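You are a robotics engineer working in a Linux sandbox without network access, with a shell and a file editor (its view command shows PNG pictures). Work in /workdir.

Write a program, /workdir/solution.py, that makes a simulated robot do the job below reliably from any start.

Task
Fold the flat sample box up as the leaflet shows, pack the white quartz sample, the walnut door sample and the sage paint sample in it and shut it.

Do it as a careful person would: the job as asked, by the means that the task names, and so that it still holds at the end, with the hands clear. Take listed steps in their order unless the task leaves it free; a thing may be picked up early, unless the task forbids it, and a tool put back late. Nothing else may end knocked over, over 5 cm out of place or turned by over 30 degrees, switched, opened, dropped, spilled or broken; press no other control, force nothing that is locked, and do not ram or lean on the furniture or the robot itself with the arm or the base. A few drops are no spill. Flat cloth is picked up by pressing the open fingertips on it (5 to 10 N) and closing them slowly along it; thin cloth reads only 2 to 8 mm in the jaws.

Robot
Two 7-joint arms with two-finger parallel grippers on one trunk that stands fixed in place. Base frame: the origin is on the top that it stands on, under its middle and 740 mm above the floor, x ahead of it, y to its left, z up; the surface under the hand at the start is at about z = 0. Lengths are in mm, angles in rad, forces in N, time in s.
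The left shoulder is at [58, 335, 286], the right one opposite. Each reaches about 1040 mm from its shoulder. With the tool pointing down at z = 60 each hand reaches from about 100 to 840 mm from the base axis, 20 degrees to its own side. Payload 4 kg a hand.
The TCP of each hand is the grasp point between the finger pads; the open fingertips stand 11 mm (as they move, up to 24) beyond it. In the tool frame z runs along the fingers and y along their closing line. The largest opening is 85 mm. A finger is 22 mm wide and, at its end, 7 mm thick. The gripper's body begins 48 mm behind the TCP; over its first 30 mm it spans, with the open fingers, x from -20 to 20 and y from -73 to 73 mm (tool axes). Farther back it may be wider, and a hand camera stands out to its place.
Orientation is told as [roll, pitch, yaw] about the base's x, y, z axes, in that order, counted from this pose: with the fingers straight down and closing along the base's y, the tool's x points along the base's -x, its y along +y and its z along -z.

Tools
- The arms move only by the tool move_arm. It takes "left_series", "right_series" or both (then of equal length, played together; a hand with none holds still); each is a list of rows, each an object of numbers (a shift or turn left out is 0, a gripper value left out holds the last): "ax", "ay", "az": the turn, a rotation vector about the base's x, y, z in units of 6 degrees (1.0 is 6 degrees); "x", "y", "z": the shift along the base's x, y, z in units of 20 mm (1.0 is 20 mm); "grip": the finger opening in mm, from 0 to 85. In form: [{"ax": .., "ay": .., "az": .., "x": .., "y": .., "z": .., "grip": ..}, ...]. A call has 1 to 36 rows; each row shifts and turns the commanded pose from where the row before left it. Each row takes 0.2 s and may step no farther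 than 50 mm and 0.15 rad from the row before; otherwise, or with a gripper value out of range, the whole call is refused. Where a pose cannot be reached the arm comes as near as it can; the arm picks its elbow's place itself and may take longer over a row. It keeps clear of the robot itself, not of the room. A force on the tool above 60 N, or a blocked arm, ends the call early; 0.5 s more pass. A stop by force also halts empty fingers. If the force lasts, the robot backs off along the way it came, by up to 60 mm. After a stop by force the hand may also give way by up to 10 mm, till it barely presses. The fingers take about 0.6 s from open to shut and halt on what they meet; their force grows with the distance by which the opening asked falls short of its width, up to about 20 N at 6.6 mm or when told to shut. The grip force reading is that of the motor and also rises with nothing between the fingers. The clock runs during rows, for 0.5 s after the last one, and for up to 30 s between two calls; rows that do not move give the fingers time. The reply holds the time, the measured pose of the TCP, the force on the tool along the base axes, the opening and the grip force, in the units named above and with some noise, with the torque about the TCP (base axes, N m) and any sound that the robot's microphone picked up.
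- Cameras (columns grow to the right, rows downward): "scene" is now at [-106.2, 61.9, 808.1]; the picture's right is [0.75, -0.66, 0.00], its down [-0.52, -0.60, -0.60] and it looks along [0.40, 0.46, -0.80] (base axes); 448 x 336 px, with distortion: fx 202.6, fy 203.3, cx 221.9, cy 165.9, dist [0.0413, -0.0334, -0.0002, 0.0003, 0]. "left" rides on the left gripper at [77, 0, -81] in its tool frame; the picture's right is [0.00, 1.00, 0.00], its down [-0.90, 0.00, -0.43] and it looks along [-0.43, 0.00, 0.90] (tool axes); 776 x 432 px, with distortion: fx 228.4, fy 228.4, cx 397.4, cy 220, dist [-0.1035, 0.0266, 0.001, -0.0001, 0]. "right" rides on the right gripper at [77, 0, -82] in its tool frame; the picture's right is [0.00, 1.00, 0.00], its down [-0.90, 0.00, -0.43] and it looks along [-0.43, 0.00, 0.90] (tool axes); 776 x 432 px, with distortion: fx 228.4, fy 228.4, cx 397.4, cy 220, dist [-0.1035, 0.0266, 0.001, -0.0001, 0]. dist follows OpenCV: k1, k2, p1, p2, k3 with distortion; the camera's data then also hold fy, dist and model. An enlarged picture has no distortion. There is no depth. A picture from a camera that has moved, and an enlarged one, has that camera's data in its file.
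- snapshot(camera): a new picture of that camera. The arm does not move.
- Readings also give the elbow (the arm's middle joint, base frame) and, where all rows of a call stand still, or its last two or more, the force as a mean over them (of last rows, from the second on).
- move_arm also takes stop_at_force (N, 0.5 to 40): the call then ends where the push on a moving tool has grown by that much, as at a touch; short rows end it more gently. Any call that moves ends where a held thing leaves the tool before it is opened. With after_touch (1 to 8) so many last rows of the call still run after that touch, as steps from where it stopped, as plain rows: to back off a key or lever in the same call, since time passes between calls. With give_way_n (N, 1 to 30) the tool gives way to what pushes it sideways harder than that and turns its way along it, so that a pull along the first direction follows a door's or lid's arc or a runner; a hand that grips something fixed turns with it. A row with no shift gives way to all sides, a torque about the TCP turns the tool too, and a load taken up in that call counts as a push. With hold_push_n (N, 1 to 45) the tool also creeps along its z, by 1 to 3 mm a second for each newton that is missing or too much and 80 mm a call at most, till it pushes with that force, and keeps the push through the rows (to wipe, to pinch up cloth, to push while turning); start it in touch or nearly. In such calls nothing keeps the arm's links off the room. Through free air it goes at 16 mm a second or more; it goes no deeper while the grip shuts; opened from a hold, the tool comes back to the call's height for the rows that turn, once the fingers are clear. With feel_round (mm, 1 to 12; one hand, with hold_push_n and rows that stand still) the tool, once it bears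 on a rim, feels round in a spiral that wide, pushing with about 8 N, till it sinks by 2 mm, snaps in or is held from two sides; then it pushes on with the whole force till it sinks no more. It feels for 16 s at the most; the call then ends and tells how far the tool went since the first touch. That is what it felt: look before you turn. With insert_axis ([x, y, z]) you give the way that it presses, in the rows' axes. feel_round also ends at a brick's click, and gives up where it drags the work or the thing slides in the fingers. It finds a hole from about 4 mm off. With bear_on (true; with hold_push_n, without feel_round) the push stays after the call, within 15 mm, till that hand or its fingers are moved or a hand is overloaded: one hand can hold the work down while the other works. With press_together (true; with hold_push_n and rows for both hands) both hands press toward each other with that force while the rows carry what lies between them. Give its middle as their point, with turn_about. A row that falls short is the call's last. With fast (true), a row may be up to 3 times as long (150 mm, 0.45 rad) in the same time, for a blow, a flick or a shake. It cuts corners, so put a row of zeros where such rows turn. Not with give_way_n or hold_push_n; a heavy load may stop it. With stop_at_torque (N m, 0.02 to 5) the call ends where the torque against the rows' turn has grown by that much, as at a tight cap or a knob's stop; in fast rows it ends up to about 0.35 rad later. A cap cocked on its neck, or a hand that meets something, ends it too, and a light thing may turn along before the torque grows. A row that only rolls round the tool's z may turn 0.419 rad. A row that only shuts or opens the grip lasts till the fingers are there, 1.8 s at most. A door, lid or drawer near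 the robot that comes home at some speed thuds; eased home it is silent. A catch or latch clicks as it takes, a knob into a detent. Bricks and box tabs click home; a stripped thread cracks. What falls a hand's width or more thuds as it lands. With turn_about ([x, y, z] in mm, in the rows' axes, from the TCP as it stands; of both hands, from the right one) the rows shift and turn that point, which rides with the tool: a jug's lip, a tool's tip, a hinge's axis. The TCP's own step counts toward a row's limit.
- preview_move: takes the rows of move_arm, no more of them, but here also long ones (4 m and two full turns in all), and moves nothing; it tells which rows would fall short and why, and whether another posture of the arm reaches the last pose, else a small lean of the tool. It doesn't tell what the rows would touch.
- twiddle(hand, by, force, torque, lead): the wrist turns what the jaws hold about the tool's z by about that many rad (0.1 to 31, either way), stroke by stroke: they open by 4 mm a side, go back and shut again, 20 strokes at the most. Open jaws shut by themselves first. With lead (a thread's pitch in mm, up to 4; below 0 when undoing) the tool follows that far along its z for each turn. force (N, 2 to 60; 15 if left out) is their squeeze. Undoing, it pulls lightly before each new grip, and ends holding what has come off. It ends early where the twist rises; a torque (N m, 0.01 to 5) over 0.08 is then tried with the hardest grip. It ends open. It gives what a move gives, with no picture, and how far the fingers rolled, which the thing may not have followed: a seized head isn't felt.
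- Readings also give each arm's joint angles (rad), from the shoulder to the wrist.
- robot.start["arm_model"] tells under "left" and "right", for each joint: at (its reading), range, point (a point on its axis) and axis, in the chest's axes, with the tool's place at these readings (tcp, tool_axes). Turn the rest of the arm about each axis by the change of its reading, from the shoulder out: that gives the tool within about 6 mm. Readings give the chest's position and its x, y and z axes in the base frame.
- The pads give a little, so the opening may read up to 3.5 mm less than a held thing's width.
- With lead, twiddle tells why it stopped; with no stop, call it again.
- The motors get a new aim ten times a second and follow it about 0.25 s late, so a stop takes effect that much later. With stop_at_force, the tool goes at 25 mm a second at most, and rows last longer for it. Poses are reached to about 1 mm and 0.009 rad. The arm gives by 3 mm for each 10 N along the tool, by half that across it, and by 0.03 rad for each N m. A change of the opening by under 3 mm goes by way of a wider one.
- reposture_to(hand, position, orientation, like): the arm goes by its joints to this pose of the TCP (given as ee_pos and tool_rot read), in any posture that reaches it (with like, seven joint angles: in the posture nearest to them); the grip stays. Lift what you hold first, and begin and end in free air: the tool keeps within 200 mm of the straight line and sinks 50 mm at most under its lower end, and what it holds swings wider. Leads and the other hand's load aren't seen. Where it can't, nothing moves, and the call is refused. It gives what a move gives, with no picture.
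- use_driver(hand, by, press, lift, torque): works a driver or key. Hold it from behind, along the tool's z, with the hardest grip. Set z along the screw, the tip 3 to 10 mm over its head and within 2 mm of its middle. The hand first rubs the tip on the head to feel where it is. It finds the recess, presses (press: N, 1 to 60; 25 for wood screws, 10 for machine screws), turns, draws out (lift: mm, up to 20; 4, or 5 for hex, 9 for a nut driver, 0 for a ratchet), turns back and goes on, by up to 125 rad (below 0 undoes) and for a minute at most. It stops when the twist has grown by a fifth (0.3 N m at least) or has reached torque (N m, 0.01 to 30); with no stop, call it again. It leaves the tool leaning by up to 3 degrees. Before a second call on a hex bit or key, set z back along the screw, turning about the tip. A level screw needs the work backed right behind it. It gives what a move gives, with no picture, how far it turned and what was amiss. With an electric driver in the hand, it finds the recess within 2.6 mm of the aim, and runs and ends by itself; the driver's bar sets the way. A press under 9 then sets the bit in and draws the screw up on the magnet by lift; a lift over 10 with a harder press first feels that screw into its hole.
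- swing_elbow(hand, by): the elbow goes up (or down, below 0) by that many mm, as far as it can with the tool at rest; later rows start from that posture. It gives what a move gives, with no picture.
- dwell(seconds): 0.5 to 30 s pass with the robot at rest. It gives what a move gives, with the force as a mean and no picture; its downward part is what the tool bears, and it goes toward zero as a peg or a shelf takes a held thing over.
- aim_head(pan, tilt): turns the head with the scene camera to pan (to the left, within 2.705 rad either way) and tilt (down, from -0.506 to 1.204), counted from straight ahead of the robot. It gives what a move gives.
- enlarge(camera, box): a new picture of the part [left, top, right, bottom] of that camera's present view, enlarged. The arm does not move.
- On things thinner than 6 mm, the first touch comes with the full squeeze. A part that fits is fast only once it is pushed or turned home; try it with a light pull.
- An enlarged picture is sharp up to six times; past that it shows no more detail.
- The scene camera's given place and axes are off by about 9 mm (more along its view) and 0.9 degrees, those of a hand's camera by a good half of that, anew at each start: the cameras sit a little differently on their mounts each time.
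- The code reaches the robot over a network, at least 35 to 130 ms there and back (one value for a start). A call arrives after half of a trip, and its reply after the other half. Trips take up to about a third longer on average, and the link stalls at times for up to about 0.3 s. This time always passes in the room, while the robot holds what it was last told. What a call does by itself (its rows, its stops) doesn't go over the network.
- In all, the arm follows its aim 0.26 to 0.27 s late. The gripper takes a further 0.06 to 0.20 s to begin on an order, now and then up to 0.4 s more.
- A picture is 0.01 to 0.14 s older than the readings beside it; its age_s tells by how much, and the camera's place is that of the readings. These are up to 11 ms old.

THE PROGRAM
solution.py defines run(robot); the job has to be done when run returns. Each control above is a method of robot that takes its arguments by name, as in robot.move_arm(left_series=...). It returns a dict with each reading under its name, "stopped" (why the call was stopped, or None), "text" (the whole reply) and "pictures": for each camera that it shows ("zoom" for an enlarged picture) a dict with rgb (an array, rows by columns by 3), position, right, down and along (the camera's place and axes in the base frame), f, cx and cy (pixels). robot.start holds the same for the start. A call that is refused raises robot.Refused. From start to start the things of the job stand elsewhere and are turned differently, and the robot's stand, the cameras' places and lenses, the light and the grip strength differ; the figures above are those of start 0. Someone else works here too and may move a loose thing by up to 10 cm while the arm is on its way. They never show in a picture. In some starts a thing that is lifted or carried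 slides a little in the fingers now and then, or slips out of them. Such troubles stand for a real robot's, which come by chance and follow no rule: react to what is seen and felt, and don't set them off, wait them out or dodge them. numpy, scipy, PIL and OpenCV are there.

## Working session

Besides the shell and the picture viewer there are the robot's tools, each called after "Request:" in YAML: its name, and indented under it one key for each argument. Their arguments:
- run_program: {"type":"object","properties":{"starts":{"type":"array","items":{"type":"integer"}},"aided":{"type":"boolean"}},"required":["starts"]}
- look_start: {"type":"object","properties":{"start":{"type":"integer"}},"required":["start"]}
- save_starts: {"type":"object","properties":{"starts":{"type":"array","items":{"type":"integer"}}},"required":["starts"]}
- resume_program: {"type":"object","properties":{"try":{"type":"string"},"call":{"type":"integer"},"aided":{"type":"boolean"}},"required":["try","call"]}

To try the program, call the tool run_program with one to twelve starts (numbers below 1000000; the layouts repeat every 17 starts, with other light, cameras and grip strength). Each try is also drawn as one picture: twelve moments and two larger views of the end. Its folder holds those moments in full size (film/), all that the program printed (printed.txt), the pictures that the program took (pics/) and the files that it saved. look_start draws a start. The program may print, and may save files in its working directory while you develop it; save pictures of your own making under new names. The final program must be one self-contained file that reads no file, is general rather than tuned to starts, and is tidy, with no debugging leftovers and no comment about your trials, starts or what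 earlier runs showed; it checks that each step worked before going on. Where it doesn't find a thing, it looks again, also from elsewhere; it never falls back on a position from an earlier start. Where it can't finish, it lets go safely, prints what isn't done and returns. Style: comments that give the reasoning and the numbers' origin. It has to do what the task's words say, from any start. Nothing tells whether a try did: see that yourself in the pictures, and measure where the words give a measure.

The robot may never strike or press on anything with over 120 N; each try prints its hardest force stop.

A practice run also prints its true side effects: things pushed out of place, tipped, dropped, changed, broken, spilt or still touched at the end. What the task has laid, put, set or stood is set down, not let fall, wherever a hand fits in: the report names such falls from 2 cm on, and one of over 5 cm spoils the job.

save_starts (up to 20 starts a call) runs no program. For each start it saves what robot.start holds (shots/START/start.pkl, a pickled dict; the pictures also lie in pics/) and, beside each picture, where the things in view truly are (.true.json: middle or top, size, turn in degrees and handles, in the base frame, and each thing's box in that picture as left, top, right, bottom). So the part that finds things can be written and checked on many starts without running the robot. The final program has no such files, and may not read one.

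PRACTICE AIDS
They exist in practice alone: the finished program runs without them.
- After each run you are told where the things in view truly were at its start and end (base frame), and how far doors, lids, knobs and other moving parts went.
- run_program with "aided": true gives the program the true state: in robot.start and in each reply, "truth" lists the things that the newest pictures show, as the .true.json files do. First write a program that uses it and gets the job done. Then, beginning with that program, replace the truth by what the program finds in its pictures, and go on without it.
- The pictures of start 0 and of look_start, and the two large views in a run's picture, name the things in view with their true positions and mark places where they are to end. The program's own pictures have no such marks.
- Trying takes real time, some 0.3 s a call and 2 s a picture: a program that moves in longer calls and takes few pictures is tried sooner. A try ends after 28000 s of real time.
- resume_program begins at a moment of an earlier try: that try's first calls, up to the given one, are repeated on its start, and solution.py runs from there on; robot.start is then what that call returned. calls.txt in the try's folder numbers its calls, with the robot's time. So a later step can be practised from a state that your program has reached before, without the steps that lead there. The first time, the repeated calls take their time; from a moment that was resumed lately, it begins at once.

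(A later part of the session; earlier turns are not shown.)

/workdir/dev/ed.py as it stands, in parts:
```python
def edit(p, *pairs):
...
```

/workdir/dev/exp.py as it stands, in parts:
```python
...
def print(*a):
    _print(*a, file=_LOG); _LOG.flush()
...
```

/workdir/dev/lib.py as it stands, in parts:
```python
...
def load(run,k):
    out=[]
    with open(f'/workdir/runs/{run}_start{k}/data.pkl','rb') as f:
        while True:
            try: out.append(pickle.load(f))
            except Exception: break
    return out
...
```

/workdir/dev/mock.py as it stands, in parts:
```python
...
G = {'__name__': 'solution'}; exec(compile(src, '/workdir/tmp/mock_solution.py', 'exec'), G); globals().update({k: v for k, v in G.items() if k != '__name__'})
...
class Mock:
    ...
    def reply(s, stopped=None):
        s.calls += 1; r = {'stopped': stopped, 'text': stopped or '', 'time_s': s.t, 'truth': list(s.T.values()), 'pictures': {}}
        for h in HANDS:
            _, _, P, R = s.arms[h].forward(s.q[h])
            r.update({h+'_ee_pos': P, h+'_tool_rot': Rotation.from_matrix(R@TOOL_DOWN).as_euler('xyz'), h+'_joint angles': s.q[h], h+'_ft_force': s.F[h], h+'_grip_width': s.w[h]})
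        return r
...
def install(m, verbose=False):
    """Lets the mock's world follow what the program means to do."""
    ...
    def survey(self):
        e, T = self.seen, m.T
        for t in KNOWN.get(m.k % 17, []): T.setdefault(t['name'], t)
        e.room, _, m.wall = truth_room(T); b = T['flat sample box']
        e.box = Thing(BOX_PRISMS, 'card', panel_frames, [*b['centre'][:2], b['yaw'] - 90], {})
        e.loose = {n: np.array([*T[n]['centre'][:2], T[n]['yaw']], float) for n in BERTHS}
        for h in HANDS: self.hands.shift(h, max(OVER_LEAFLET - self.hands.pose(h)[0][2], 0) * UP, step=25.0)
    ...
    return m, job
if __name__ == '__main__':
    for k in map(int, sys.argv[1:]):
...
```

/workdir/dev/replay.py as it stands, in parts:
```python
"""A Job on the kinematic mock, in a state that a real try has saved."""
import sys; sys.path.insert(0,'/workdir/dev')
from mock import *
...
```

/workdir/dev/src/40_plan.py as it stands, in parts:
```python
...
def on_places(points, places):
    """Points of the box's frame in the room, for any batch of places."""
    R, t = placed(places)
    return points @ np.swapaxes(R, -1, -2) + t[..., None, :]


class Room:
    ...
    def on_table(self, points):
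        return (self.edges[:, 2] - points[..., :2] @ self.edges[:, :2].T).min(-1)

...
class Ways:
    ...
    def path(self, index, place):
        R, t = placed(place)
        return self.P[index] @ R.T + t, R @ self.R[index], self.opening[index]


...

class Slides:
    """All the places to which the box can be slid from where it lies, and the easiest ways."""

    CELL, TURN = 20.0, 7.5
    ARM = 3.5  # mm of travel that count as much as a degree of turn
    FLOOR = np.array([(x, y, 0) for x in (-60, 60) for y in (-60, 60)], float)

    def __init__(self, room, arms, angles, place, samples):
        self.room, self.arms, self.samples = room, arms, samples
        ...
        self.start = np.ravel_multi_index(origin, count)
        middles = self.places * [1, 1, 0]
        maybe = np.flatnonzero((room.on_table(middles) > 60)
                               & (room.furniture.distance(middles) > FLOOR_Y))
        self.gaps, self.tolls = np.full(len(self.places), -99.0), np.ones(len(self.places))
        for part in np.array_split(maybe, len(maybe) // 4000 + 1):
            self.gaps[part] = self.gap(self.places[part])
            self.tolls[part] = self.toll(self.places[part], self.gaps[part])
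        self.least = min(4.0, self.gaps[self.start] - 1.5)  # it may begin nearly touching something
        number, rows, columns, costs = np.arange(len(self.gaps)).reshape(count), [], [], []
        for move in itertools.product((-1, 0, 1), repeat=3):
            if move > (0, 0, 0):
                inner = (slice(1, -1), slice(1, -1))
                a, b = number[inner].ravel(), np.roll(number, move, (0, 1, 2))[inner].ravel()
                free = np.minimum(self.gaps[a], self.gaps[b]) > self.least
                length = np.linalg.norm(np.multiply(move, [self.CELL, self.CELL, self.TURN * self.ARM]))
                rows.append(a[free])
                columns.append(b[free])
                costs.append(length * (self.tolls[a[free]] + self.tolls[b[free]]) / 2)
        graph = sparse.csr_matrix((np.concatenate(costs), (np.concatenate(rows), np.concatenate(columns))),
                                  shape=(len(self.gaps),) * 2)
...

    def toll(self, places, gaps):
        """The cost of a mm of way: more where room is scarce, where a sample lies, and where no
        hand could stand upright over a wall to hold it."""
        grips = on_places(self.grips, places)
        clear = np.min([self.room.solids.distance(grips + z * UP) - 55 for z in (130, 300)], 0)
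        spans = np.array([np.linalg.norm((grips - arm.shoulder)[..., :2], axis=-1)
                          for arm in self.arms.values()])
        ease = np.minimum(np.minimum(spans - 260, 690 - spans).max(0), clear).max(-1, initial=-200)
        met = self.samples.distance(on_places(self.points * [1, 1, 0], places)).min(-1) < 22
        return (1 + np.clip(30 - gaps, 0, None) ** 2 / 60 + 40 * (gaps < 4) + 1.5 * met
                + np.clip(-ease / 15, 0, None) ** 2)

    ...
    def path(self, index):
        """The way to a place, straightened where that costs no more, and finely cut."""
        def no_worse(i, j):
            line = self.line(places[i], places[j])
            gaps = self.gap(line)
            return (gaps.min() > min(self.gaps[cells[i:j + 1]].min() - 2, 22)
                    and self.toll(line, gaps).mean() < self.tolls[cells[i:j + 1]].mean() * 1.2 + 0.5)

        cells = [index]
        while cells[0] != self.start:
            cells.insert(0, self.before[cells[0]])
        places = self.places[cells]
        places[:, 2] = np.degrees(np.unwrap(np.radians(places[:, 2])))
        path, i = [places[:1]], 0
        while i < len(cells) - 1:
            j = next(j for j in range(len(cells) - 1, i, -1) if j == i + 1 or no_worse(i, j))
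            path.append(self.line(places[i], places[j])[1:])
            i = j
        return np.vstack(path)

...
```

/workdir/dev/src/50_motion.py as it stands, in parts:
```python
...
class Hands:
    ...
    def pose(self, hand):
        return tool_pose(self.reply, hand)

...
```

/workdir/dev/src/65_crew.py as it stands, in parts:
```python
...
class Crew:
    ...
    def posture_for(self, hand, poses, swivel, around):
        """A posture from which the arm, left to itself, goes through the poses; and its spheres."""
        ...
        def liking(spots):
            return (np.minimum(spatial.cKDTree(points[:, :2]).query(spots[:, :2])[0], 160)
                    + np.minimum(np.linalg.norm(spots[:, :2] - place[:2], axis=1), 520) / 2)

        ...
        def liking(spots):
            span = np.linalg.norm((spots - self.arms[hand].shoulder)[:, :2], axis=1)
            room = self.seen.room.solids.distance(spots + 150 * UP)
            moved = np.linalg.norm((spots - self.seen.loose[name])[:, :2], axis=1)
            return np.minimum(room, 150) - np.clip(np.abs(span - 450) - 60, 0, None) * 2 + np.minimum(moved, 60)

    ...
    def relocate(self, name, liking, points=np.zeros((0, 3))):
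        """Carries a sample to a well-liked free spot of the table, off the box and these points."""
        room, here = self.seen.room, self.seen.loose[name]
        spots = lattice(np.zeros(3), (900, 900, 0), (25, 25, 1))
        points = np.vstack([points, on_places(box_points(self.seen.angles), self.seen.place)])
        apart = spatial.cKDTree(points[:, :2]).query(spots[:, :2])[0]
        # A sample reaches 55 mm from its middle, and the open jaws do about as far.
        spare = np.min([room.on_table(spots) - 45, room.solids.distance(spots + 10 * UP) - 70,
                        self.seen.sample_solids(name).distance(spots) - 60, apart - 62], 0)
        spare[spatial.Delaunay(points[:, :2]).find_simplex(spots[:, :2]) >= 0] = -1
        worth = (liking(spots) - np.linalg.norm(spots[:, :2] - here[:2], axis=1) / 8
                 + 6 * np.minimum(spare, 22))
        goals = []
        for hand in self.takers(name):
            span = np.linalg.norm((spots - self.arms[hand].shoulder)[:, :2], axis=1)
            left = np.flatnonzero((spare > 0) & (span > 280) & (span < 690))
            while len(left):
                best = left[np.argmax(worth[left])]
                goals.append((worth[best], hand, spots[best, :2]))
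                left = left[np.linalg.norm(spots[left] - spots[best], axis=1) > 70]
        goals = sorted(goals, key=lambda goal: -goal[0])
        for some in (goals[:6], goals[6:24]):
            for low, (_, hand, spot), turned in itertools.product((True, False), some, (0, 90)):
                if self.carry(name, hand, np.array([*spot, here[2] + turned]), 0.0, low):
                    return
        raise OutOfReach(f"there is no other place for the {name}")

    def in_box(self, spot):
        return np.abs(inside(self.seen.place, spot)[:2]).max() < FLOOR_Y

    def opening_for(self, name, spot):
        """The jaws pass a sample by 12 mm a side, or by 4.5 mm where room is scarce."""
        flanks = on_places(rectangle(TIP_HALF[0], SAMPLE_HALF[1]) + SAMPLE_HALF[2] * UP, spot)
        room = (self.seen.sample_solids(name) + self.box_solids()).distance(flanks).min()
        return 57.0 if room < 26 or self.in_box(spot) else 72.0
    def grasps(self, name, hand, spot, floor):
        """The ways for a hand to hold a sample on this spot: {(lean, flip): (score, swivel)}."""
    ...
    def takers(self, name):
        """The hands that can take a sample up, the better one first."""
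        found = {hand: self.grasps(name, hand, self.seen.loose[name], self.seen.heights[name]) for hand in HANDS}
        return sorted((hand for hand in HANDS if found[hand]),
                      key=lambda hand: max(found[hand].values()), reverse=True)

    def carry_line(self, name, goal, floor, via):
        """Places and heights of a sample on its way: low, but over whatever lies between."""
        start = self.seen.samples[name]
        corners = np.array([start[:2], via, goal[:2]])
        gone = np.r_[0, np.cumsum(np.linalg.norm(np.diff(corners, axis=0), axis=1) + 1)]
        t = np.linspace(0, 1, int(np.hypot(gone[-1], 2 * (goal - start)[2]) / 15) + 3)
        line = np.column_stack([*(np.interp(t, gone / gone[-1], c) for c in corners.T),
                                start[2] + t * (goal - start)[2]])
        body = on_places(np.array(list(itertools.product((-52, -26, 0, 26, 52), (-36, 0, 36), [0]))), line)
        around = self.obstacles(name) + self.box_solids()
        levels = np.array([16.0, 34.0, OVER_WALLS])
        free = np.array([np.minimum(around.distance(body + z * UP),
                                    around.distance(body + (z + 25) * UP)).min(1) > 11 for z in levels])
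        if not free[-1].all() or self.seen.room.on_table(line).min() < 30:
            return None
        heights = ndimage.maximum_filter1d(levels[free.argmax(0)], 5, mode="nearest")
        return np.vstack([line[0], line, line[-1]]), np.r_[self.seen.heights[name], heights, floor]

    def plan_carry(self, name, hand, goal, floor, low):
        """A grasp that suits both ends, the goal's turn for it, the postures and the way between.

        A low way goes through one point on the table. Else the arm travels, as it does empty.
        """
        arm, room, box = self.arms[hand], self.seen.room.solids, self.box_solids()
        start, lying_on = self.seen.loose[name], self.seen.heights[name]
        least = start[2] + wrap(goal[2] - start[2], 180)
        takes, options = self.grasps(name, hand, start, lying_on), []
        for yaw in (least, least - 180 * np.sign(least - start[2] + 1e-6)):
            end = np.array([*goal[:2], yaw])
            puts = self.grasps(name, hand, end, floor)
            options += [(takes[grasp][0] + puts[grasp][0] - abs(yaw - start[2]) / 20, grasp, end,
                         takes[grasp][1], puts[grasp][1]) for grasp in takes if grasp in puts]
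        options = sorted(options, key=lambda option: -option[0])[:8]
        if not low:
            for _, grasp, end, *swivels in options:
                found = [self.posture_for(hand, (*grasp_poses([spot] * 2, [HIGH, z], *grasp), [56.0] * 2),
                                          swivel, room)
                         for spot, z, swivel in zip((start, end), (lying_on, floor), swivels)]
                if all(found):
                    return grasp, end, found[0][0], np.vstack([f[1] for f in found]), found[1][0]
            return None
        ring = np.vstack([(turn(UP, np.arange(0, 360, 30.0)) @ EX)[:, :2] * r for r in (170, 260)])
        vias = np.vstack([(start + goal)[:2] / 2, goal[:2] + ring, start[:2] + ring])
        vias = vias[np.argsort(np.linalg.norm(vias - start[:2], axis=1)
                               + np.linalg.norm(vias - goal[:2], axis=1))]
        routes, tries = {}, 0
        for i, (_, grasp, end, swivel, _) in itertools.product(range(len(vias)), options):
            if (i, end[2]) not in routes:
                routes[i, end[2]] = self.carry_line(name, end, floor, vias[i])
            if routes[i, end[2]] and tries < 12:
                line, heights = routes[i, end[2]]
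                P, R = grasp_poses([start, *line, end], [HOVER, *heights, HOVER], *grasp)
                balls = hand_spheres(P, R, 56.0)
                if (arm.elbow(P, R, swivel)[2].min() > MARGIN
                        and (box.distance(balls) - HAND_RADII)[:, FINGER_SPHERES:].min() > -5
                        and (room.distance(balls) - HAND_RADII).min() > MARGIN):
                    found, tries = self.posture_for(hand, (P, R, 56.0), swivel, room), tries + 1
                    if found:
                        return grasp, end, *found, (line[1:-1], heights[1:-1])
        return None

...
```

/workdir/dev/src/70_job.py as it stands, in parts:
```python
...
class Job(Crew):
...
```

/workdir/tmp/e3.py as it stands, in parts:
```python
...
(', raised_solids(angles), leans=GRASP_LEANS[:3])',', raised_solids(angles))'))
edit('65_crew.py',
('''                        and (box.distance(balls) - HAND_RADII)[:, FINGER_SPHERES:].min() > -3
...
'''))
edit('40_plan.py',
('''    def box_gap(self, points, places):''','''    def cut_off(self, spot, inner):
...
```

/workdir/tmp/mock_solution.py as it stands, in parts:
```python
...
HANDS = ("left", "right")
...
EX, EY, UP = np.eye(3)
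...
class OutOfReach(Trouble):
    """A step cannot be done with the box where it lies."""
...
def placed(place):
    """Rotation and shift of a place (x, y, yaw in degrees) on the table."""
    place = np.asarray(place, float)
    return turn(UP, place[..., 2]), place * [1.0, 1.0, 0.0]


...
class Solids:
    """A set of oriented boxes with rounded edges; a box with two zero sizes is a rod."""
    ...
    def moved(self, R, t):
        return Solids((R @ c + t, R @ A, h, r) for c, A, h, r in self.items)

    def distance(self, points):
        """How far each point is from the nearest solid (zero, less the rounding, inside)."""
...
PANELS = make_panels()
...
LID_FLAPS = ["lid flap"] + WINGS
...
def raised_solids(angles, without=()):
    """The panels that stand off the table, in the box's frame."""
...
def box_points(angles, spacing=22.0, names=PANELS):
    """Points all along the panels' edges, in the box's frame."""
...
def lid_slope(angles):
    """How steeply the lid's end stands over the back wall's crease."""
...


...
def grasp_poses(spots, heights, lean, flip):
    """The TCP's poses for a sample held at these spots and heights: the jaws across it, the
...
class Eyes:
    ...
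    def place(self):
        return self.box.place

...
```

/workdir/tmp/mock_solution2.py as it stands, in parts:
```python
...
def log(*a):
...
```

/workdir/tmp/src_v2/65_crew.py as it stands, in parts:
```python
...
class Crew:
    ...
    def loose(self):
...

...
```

```bash
cd /workdir; cat > dev/t_e.py <<'E'
import sys; sys.path.insert(0,'/workdir/dev')
from mock import *
import collections
k=int(sys.argv[1]); m=Mock(k); out=install(m); G['print']=lambda s:None
ic=Job.carry; n=[0]
def carry(self,name,hand,goal,floor,low):
    e=self.seen; st=copy.deepcopy((m.q,m.w,m.F,self.todo,self.holder,e.place,e.angles,e.loose,e.packed,e.heights,self.hands.clicks))
    r=ic(self,name,hand,goal,floor,low)
    if r and not low: pickle.dump((st,name,hand,goal,floor),open(f'high{k}_{n[0]}.pkl','wb')); n[0]+=1
    return r
Job.carry=carry; G['run'](m); print(k,*out)
E
rm -f tmp/high*.pkl; printf '%s\n' 8 6 1 3 0 5 | xargs -P2 -I{} python3 dev/t_e.py {} | cut -c1-420
cat > dev/t_f.py <<'E'
import sys; sys.path.insert(0,'/workdir/dev')
from mock import *
import collections
def job_at(f):
    k=int(f.split('high')[1].split('_')[0]); st,name,hand,goal,floor=pickle.load(open(f,'rb'))
    m=Mock(k); install(m); job=Job(m); job.survey(); e=job.seen
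    m.q,m.w,m.F,job.todo,job.holder,e.box.place,e.box.angles,e.loose,e.packed,e.heights,job.hands.clicks=st
    h=job.hands; h.reply=m.reply(); h.aim={x:h.pose(x) for x in HANDS}; return job,name,hand,goal,floor
if __name__=='__main__':
  for f in sorted(glob.glob('high*.pkl')):
    job,name,hand,goal,floor=job_at(f); e=job.seen; C=collections.Counter()
    cl,pf=job.carry_line,job.posture_for
    def c(*a): r=cl(*a); C['line',r is not None]+=1; return r
    def p(*a): r=pf(*a); C['post',r is not None]+=1; return r
    job.carry_line,job.posture_for=c,p
    job.plan_carry(name,hand,goal,floor,True)
    print(f,name[:3],hand,e.loose[name].round(),goal.round(),floor,e.place.round(),list(job.grasps(name,hand,e.loose[name],0)),dict(C))
E
python3 dev/t_f.py | sed 's/np.True_/1/g' | cut -c1-260
```

```text
8 cr2 (whl)r cr73 (sal^) [537,-55,-28]l ea172l ea188l st211l ea222l ea244r st285r cr316l ro349l se393l cr415 [622,86,-28]r cr462r cr497l li546l up595r pa658 (whl) pa686 (wal) pa711 (sal^) sh748l
1 cr2 (sal)l cr71 (whr^) (war^) (sar) [54,-49,-67] [341,291,-94]r ea335l ea378l st400l ea412r ea459 !!the arms cannot get at it [281,331,-109]l st520l cr555r ro603r se645r cr665 [241,91,-132]l cr715l cr759r li806l up843l pa888 (whr^) pa937 (war^) pa980 (sar^) sh1022l
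6 cr2r cr39 (wal) (sal^) [515,72,-32]l ea177 !!the arms cannot get at it [472,-83,-122] (whl)l ea286l st311l ea319r ea366l st402r cr429r ro448r se490r cr517 [288,44,-160]l cr585l cr619r li657l up689l pa734 (whl^) pa769 (wal^) !!no hand can take it to the box [416,30,-160] !!the right arm finds no route [444,1,-137] !!the left arm finds no place to wait in [486,44,-137] !!the left arm finds no place to wait in [529,86
3 cr2 (wal)r cr72 (whr) (sar) [342,-13,-324]l ea223l ea248l st266l ea281l ea325r st387r cr417l ro458 (whr) (war) [342,267,-272]l se601l cr630r cr679l cr744r li798r up832r pa879 (whr) pa912 (war^) pa962 (sar^) sh1009l
0 cr2r cr37 (sal) [503,-52,-51]l ea131l ea148l st170l ea183l ea202r st244r cr251l ro288l se331l cr353 [262,47,-156]l cr412l cr454r li491l up531l pa579 (whl^) pa615 (wal^) pa646 (sal^) sh683l
5 cr2l cr42r ea94 (wal) [565,16,-22]l ea197l st223l ea234l ea258r st299r cr325l ro371 (whl) [381,2,-165]r se456r cr478l cr514l cr547r li587l up624l pa669 (whl^) pa706 (war) (war) pa749 (sal^) sh787l
high0_0.pkl whi left [404. 691.  27.] [239. 204. -21.] 3.0 [ 219.  152. -111.] [(28, -1), (-28, 1), (28, 1), (-28, -1), (14, -1), (-14, 1), (14, 1), (-14, -1), (0, -1), (0, 1)] {('line', False): 98}
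high0_1.pkl wal left [ 567.  629. -105.] [ 180.  140. -111.] 3.0 [ 219.  152. -111.] [(28, 1), (-28, -1), (14, 1), (-14, -1), (14, -1), (-14, 1), (0, -1), (0, 1)] {('line', False): 98}
high0_2.pkl sag left [ 725.  250. -166.] [ 240.  117. -111.] 3.0 [ 219.  152. -111.] [(-14, -1), (14, 1), (0, 1), (0, -1)] {('line', False): 98}
high1_0.pkl whi right [ 94. 168. -63.] [ 350. -600.  -63.] 0.0 [ 121. -169.   86.] [(28, 1), (-28, -1), (0, 1), (14, 1), (-14, -1), (0, -1)] {('line', False): 98}
high1_1.pkl wal right [  3. 200.  96.] [ 475. -600.   96.] 0.0 [ 121. -169.   86.] [(14, -1), (-14, 1), (0, 1)] {('line', False): 98}
high1_2.pkl whi right [ 350. -600.  -63.] [278. 133. -42.] 3.0 [ 241.   91. -132.] [(28, 1), (-28, -1), (14, -1), (14, 1), (-14, -1), (0, -1)] {('line', False): 98}
high1_3.pkl wal right [ 475. -600.   96.] [ 200.   93. -132.] 3.0 [ 241.   91. -132.] [(-14, -1), (28, -1), (-28, 1), (14, 1), (14, -1), (-14, 1), (0, -1), (0, 1)] {('line', False): 96, ('line', True): 2}
high1_4.pkl sag right [ 475. -750.  117.] [ 248.   51. -132.] 3.0 [ 241.   91. -132.] [(28, 1), (-28, -1), (-14, 1), (14, 1), (-14, -1), (14, -1), (0, -1), (0, 1)] {('line', False): 97, ('line', True): 1}
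high3_0.pkl wal right [ 225. -575.  144.] [ 375.  291. -272.] 3.0 [ 342.  267. -272.] [(28, -1), (-28, 1), (14, -1), (-14, 1), (0, -1), (0, 1)] {('line', False): 98}
high3_1.pkl sag right [ 325. -650.  -93.] [ 311.  293. -272.] 3.0 [ 342.  267. -272.] [(-14, 1), (28, 1), (-28, -1), (14, -1), (14, 1), (-14, -1), (0, 1), (0, -1)] {('line', False): 98}
high5_0.pkl whi left [ 450.  725. -139.] [299. 317. -30.] 3.0 [ 271.  268. -120.] [(28, 1), (-28, -1), (14, 1), (-14, -1), (14, -1), (-14, 1), (0, -1), (0, 1)] {('line', False): 98}
high5_1.pkl sag left [ 720.  407. -128.] [ 287.  230. -120.] 3.0 [ 271.  268. -120.] [(28, 1), (-28, -1), (14, 1), (-14, -1), (0, -1), (0, 1)] {('line', False): 98}
high6_0.pkl sag left [477. 319.  21.] [ -75. -225.   21.] 0.0 [195. 233.  43.] [(28, -1), (-28, 1), (28, 1), (-28, -1), (14, -1), (-14, 1), (14, 1), (-14, -1), (0, -1), (0, 1)] {('line', False): 98}
high6_1.pkl whi left [ 725.  450. -107.] [258. 224. -25.] 3.0 [ 235.  173. -115.] [(28, 1), (-28, -1), (14, 1), (-14, -1), (0, -1), (0, 1)] {('line', False): 49}
high6_2.pkl wal left [ 475.  700. -173.] [-250.    0. -173.] 0.0 [ 235.  173. -115.] [(28, 1), (-28, -1), (28, -1), (-28, 1), (14, 1), (-14, -1), (14, -1), (-14, 1), (0, -1), (0, 1)] {('line', False): 98}
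high6_3.pkl wal left [-250.    0. -173.] [522. 289. -92.] 3.0 [555. 313. -92.] [(14, -1), (-14, 1), (28, 1), (-28, -1), (14, 1), (-14, -1), (0, -1), (0, 1)] {('line', False): 95, ('line', True): 3}
high6_4.pkl sag left [ -75. -225.   21.] [586. 287. -92.] 3.0 [555. 313. -92.] [(14, -1), (-14, 1), (28, 1), (-28, -1), (14, 1), (-14, -1), (0, -1), (0, 1)] {('line', False): 98}
high8_0.pkl sag left [547. 380.  72.] [ 125. -100.   72.] 0.0 [301. 419.  55.] [(-28, 1), (28, -1), (28, 1), (-28, -1), (14, -1), (-14, 1), (14, 1), (-14, -1), (0, -1), (0, 1)] {('line', False): 96, ('line', True): 2}
high8_1.pkl sag left [ 125. -100.   72.] [515. 417.  17.] 3.0 [501. 379.  17.] [(14, 1), (-14, -1), (14, -1), (-14, 1), (0, -1), (0, 1)] {('line', False): 98}
```

```bash
cd /workdir; awk '$1>=678 && $1<=790' runs/063_start36/log.txt | cut -c1-150 | head -30; awk '$2>=690 && $2<=732' runs/063_start36/calls.txt | tr '\n' ';'; for k in 38 40 46 30 49 42 36; do echo; echo $k; python3 - $k <<'E'
import sys,re
k=sys.argv[1]; L=[l.split() for l in open(f'/workdir/runs/063_start{k}/log.txt')]; C=[l.split() for l in open(f'/workdir/runs/063_start{k}/calls.txt')]
t0=None
for l in L:
    if len(l)>1 and l[1]=='grasped': t0=float(l[0])
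    elif t0 and len(l)>1 and l[1] in('down','TROUBLE'):
        t1=float(l[0]); print(int(t0),int(t1-t0),'HIGH' if any(c[3]=='reposture_to' and t0<float(c[1])<t1 for c in C) else 'low',l[1],end=' | '); t0=None
E
done
```

```text
  678 slide [445.9 296.5  -9.3] [ 305.9  296.5 -144.3] 40 1
  707 sample True [-2.2 -0.3 -0.4] fw=34 box=441,294,-10t0
  709 sample False [ 0.5  0.7 -0.1] 
  713 grasped l tip=-17,233,5 e=0,-1,0 F=0,-1,0 w=48 oF=0,0,0 WA=467,530,-146z10
  729 down l tip=-341,-509,20 e=0,0,0 F=-1,0,0 w=0 oF=0,0,1 WA=28,-141,-147z10
  729 TROUBLE the walnut door sample has slipped out of the jaws 
  729 trouble l tip=-341,-509,20 e=0,0,0 F=-1,0,0 w=0 oF=0,0,1 
  729 trouble r tip=-175,-400,623 e=0,0,0 F=0,0,1 w=0 oF=-1,0,0 
  749 missing walnut door sample True 
  749 score -inf
  749 slide [445.9 296.5  -9.3] [325.9 476.5  65.7] 24 1
  771 look 1 err [ 1.   0.3 -0.1]  
  778 gripped l tip=43,91,25 e=-2,1,0 F=0,0,0 w=3 oF=-1,0,0 
  784 slid l tip=-224,225,25 e=-1,0,0 F=1,-1,4 w=3 oF=0,1,-1 lfe=86 box=326,476,65t0
  786 look 1 err [ 0.1 -0.  -0.8]  bw=0 box=326,476,66t0
278 701.2 s move_arm;279 702.2 s reposture_to;280 705.5 s move_arm;281 707.1 s reposture_to;282 707.2 s snapshot;283 708.7 s move_arm;284 708.8 s snapshot;285 709.8 s move_arm;286 711.6 s move_arm;287 713.3 s move_arm;288 721.1 s move_arm;289 728.1 s move_arm;290 729.2 s move_arm;291 730.6 s move_arm;
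38
306 6 low down | 510 5 low down | 1112 14 HIGH down | 1146 16 HIGH down | 1180 15 HIGH down | 
40
319 7 low down | 348 6 low down | 1146 12 low down | 1172 3 low TROUBLE | 1203 10 low down | 1229 10 low down | 
46
763 10 low down | 1096 13 low down | 1124 15 low down | 1159 11 low down | 
30
149 6 low down | 250 5 low down | 268 4 low down | 1189 14 low down | 1219 4 low TROUBLE | 1264 10 low down | 1293 13 low down | 
49
145 6 low down | 227 2 low TROUBLE | 267 6 low down | 1268 14 HIGH down | 1300 22 HIGH down | 1345 14 HIGH down | 
42
132 5 low down | 241 15 HIGH down | 1096 13 HIGH down | 
36
133 8 low down | 361 7 low down | 713 16 low down | 1205 15 low down | 1245 17 HIGH down | 1298 12 low down | 
```

```bash
cd /workdir; cat > tmp/e4.py <<'E'
from dev.ed import edit
edit('40_plan.py',
('''class Slides:''','''def cheapest_ways(tolls, cell, starts):
    """Costs of the ways from some cells of a grid to all, and each cell's forerunner on them.

    A mm of way costs the toll of its cell, whose sizes are `cell`. A third axis goes round.
    """
    number, ends, costs = np.arange(tolls.size).reshape(tolls.shape), [], []
    for move in itertools.product((-1, 0, 1), repeat=tolls.ndim):
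        if move > (0,) * tolls.ndim:
            pairs = np.array([n[1:-1, 1:-1].ravel() for n in (number, np.roll(number, move, range(tolls.ndim)))])
            cost = np.linalg.norm(np.multiply(move, cell)) * tolls.ravel()[pairs].mean(0)
            ends.append(pairs[:, np.isfinite(cost)])
            costs.append(cost[np.isfinite(cost)])
    graph = sparse.csr_matrix((np.concatenate(costs), np.hstack(ends)), shape=(tolls.size,) * 2)
    return csgraph.dijkstra(graph, False, starts, True)


def way_to(cell, before):
    cells = [cell]
    while before[cells[0]] >= 0:
        cells.insert(0, before[cells[0]])
    return cells


class Lanes:
    """The ways on which a hanging hand can take a sample low over the table, round what is tall."""

    CELL = 25.0
    SPOTS = np.stack([*np.mgrid[-40:41, -40:41] * CELL, np.zeros((81, 81))], -1).reshape(-1, 3)

    def __init__(self, room, tall, arm, start):
        # About the radii of the sample, the gripper and the wrist, at their heights.
        spare = [tall.distance(self.SPOTS + z * UP) - radius for z, radius in ((40, 45), (130, 65), (300, 50))]
        span = np.linalg.norm((self.SPOTS - arm.shoulder)[:, :2], axis=1)
        spare = np.min([*spare, room.on_table(self.SPOTS) - 10, span - 240, 740 - span], 0)
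        self.tolls = (1 + np.clip(3 - spare / 20, 0, None) ** 3).reshape(81, 81)
        self.start = start[:2]
        self.costs, self.before = self.ways_from(start)

    def ways_from(self, spot):
        nearest = np.linalg.norm(self.SPOTS[:, :2] - spot[:2], axis=1).argmin()
        return cheapest_ways(self.tolls, [self.CELL] * 2, nearest)

    def lines_to(self, goal):
        """Smooth lines to a spot: the cheapest, and then two that keep away from the earlier ones."""
        costs, before = self.ways_from(goal)
        costs = costs + self.costs
        for _ in range(3):
            via = costs.argmin()
            line = self.SPOTS[way_to(via, self.before) + way_to(via, before)[-2::-1], :2]
            costs[spatial.cKDTree(line).query(self.SPOTS[:, :2])[0] < 70] = np.inf
            yield np.vstack([self.start, ndimage.gaussian_filter1d(line, 1.5, 0, mode="nearest")[1:-1], goal[:2]])


class Slides:'''),
(('''        self.least = min(4.0,''','''    def toll(self, places, gaps):'''),'''        least = min(4.0, self.gaps[self.start] - 1.5)  # it may begin nearly touching something
        self.costs, self.before = cheapest_ways(np.where(self.gaps > least, self.tolls, np.inf).reshape(count),
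                                                [self.CELL, self.CELL, self.TURN * self.ARM], self.start)

'''),
('''        cells = [index]
        while cells[0] != self.start:
            cells.insert(0, self.before[cells[0]])
''','''        cells = way_to(index, self.before)
'''))
edit('65_crew.py',
(('''        room, here = self.seen.room, self.seen.loose[name]
        spots = lattice''','''        points = np.vstack([points, on_places(box_points(self.seen.angles), self.seen.place)])'''),'''        room, here, spots = self.seen.room, self.seen.loose[name], Lanes.SPOTS
'''),
(('''        worth = (liking(spots) - np''','''    def in_box(self, spot):'''),'''        goals = []
        for hand in self.takers(name):
            worth = liking(spots) - self.lanes(name, hand).costs / 8 + 6 * np.minimum(spare, 22)
            span = np.linalg.norm((spots - self.arms[hand].shoulder)[:, :2], axis=1)
            left = np.flatnonzero((spare > 0) & (span > 280) & (span < 690))
            while len(left):
                best = left[np.argmax(worth[left])]
                goals.append((worth[best], hand, spots[best, :2]))
                left = left[np.linalg.norm(spots[left] - spots[best], axis=1) > 70]
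        goals = sorted(goals, key=lambda goal: -goal[0])[:16]
        for low, (_, hand, spot), turned in itertools.product((True, False), goals, (0, 90)):
            if self.carry(name, hand, np.array([*spot, here[2] + turned]), 0.0, low):
                return
        raise OutOfReach(f"there is no other place for the {name}")

    def lanes(self, name, hand):
        seen = self.seen
        lid = raised_solids(seen.angles, without=set(PANELS) - {"lid", *LID_FLAPS})
        tall = seen.room.solids + (lid.moved(*placed(seen.place)) if lid_slope(seen.angles) > 5 else Solids())
        return Lanes(seen.room, tall, self.arms[hand], seen.loose[name])

'''),
('''    def carry_line(self, name, goal, floor, via):''','''    def carry_line(self, name, goal, floor, corners):'''),
('''        corners = np.array([start[:2], via, goal[:2]])
''',''),
('''axis=0), axis=1) + 1)]''','''axis=0), axis=1) + 0.1)]'''),
('''        A low way goes through one point on the table. Else the arm travels, as it does empty.
''','''        A low way, from which a sample that slips does not fall far, follows a lane. Else the arm
        travels as it does empty.
'''),
(('''        ring = np.vstack([(turn''','''                P, R = grasp_poses([start, *line, end]'''),'''        for lane in self.lanes(name, hand).lines_to(goal) if options else ():
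            routes = {yaw: self.carry_line(name, np.array([*goal[:2], yaw]), floor, lane) for yaw in yaws}
            for _, grasp, end, swivel, _ in (option for option in options if routes[option[2][2]]):
                line, heights = routes[end[2]]
'''),
('''        for yaw in (least, least - 180 * np.sign(least - start[2] + 1e-6)):
''','''        yaws = least, least - 180 * np.sign(least - start[2] + 1e-6)
        for yaw in yaws:
'''),
('''                    found, tries = self.posture_for(hand, (P, R, 56.0), swivel, room), tries + 1
''','''                    found = self.posture_for(hand, (P, R, 56.0), swivel, room)
'''))
E
dev/py tmp/e4.py; cat dev/src/*.py dev/truthroom.py > tmp/mock_solution.py; sed -i 's/    job.plan_carry(name,hand,goal,floor,True)/    t0=time.time(); r=job.plan_carry(name,hand,goal,floor,True); C["OK"]=bool(r); C["t"]=round(time.time()-t0,1)/; s/,list(job.grasps(name,hand,e.loose\[name\],0))//' dev/t_f.py; python3 dev/t_f.py | sed 's/np.True_/1/g' | cut -c1-200
```

```text
high0_0.pkl whi left [404. 691.  27.] [239. 204. -21.] 3.0 [ 219.  152. -111.] {('line', False): 6, 'OK': False, 't': 0.1}
high0_1.pkl wal left [ 567.  629. -105.] [ 180.  140. -111.] 3.0 [ 219.  152. -111.] {('line', False): 6, 'OK': False, 't': 0.1}
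high0_2.pkl sag left [ 725.  250. -166.] [ 240.  117. -111.] 3.0 [ 219.  152. -111.] {('line', False): 6, 'OK': False, 't': 0.1}
high1_0.pkl whi right [ 94. 168. -63.] [ 350. -600.  -63.] 0.0 [ 121. -169.   86.] {('line', True): 2, ('post', True): 1, 'OK': True, 't': 0.2}
high1_1.pkl wal right [  3. 200.  96.] [ 475. -600.   96.] 0.0 [ 121. -169.   86.] {('line', True): 6, ('post', False): 3, 'OK': False, 't': 0.4}
high1_2.pkl whi right [ 350. -600.  -63.] [278. 133. -42.] 3.0 [ 241.   91. -132.] {('line', True): 2, ('post', True): 1, 'OK': True, 't': 0.2}
high1_3.pkl wal right [ 475. -600.   96.] [ 200.   93. -132.] 3.0 [ 241.   91. -132.] {('line', True): 2, ('post', True): 1, 'OK': True, 't': 0.2}
high1_4.pkl sag right [ 475. -750.  117.] [ 248.   51. -132.] 3.0 [ 241.   91. -132.] {('line', True): 2, ('post', True): 1, 'OK': True, 't': 0.2}
high3_0.pkl wal right [ 225. -575.  144.] [ 375.  291. -272.] 3.0 [ 342.  267. -272.] {('line', True): 3, ('line', False): 3, 'OK': False, 't': 0.1}
high3_1.pkl sag right [ 325. -650.  -93.] [ 311.  293. -272.] 3.0 [ 342.  267. -272.] {('line', True): 3, ('line', False): 3, 'OK': False, 't': 0.1}
high5_0.pkl whi left [ 450.  725. -139.] [299. 317. -30.] 3.0 [ 271.  268. -120.] {('line', False): 6, 'OK': False, 't': 0.1}
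high5_1.pkl sag left [ 720.  407. -128.] [ 287.  230. -120.] 3.0 [ 271.  268. -120.] {('line', False): 6, 'OK': False, 't': 0.1}
high6_0.pkl sag left [477. 319.  21.] [ -75. -225.   21.] 0.0 [195. 233.  43.] {('line', False): 1, ('line', True): 1, ('post', True): 1, 'OK': True, 't': 0.1}
high6_1.pkl whi left [ 725.  450. -107.] [258. 224. -25.] 3.0 [ 235.  173. -115.] {('line', False): 6, 'OK': False, 't': 0.1}
high6_2.pkl wal left [ 475.  700. -173.] [-250.    0. -173.] 0.0 [ 235.  173. -115.] {('line', False): 6, 'OK': False, 't': 0.1}
high6_3.pkl wal left [-250.    0. -173.] [522. 289. -92.] 3.0 [555. 313. -92.] {('line', True): 3, ('line', False): 3, 'OK': False, 't': 0.1}
high6_4.pkl sag left [ -75. -225.   21.] [586. 287. -92.] 3.0 [555. 313. -92.] {('line', True): 3, ('line', False): 3, 'OK': False, 't': 0.1}
high8_0.pkl sag left [547. 380.  72.] [ 125. -100.   72.] 0.0 [301. 419.  55.] {('line', True): 1, ('line', False): 1, ('post', True): 1, 'OK': True, 't': 0.1}
high8_1.pkl sag left [ 125. -100.   72.] [515. 417.  17.] 3.0 [501. 379.  17.] {('line', False): 6, 'OK': False, 't': 0.1}
```

```bash
cd /workdir; ls dev dev/src; wc -l dev/src/*; cat dev/build.sh; cat dev/t_f.py; cat dev/mockall.sh
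```

```text
dev:
aided.py
base.py
build.sh
data.py
ed.py
exp.py
kin0.py
lib.py
log.sh
mock.py
mock2.py
mockall.sh
mont.py
py
replay.py
run1.py
run2.py
run3.py
run4.py
run5.py
src
t_a.py
t_b.py
t_c.py
t_cal.py
t_cal2.py
t_col.py
t_comp.py
t_d.py
t_dbg.py
t_e.py
t_ears.py
t_f.py
t_first.py
t_jump.py
t_kin.py
t_leaf.py
t_map.py
t_map2.py
t_map3.py
t_mem.py
t_mos.py
t_moves.py
t_moves2.py
t_plan.py
t_res.py
t_room0.py
t_room1.py
t_sam.py
t_sam2.py
t_sam3.py
t_sam4.py
t_trk.py
t_trk0.py
t_trk2.py
t_trk3.py
topview.py
truthroom.py
vis.py
watch.py
x0.py
x1.py
x2.py
x3.py
x4.py
x5.py
x6.py
x7.py
x8.py

dev/src:
10_geometry.py
20_arm.py
30_box.py
40_plan.py
45_strokes.py
50_motion.py
55_view.py
60_eyes.py
65_crew.py
70_job.py
   116 dev/src/10_geometry.py
   160 dev/src/20_arm.py
   111 dev/src/30_box.py
   411 dev/src/40_plan.py
   476 dev/src/45_strokes.py
   214 dev/src/50_motion.py
   368 dev/src/55_view.py
   299 dev/src/60_eyes.py
   669 dev/src/65_crew.py
   367 dev/src/70_job.py
  3191 total
#!/bin/bash
# usage: build.sh [extra dev files...]
cd /workdir; cat dev/src/*.py "$@" > solution.py; python3 -m py_compile solution.py
import sys; sys.path.insert(0,'/workdir/dev')
from mock import *
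import collections
def job_at(f):
    k=int(f.split('high')[1].split('_')[0]); st,name,hand,goal,floor=pickle.load(open(f,'rb'))
    m=Mock(k); install(m); job=Job(m); job.survey(); e=job.seen
    m.q,m.w,m.F,job.todo,job.holder,e.box.place,e.box.angles,e.loose,e.packed,e.heights,job.hands.clicks=st
    h=job.hands; h.reply=m.reply(); h.aim={x:h.pose(x) for x in HANDS}; return job,name,hand,goal,floor
if __name__=='__main__':
  for f in sorted(glob.glob('high*.pkl')):
    job,name,hand,goal,floor=job_at(f); e=job.seen; C=collections.Counter()
    cl,pf=job.carry_line,job.posture_for
    def c(*a): r=cl(*a); C['line',r is not None]+=1; return r
    def p(*a): r=pf(*a); C['post',r is not None]+=1; return r
    job.carry_line,job.posture_for=c,p
    t0=time.time(); r=job.plan_carry(name,hand,goal,floor,True); C["OK"]=bool(r); C["t"]=round(time.time()-t0,1)
    print(f,name[:3],hand,e.loose[name].round(),goal.round(),floor,e.place.round(),dict(C))
#!/bin/bash
# usage: mockall.sh starts...
cd /workdir; cat dev/src/*.py dev/truthroom.py > tmp/mock_solution.py
printf '%s\n' "$@" | xargs -P2 -I{} sh -c 'python3 dev/mock.py {} 2>&1 | tail -4' 
```

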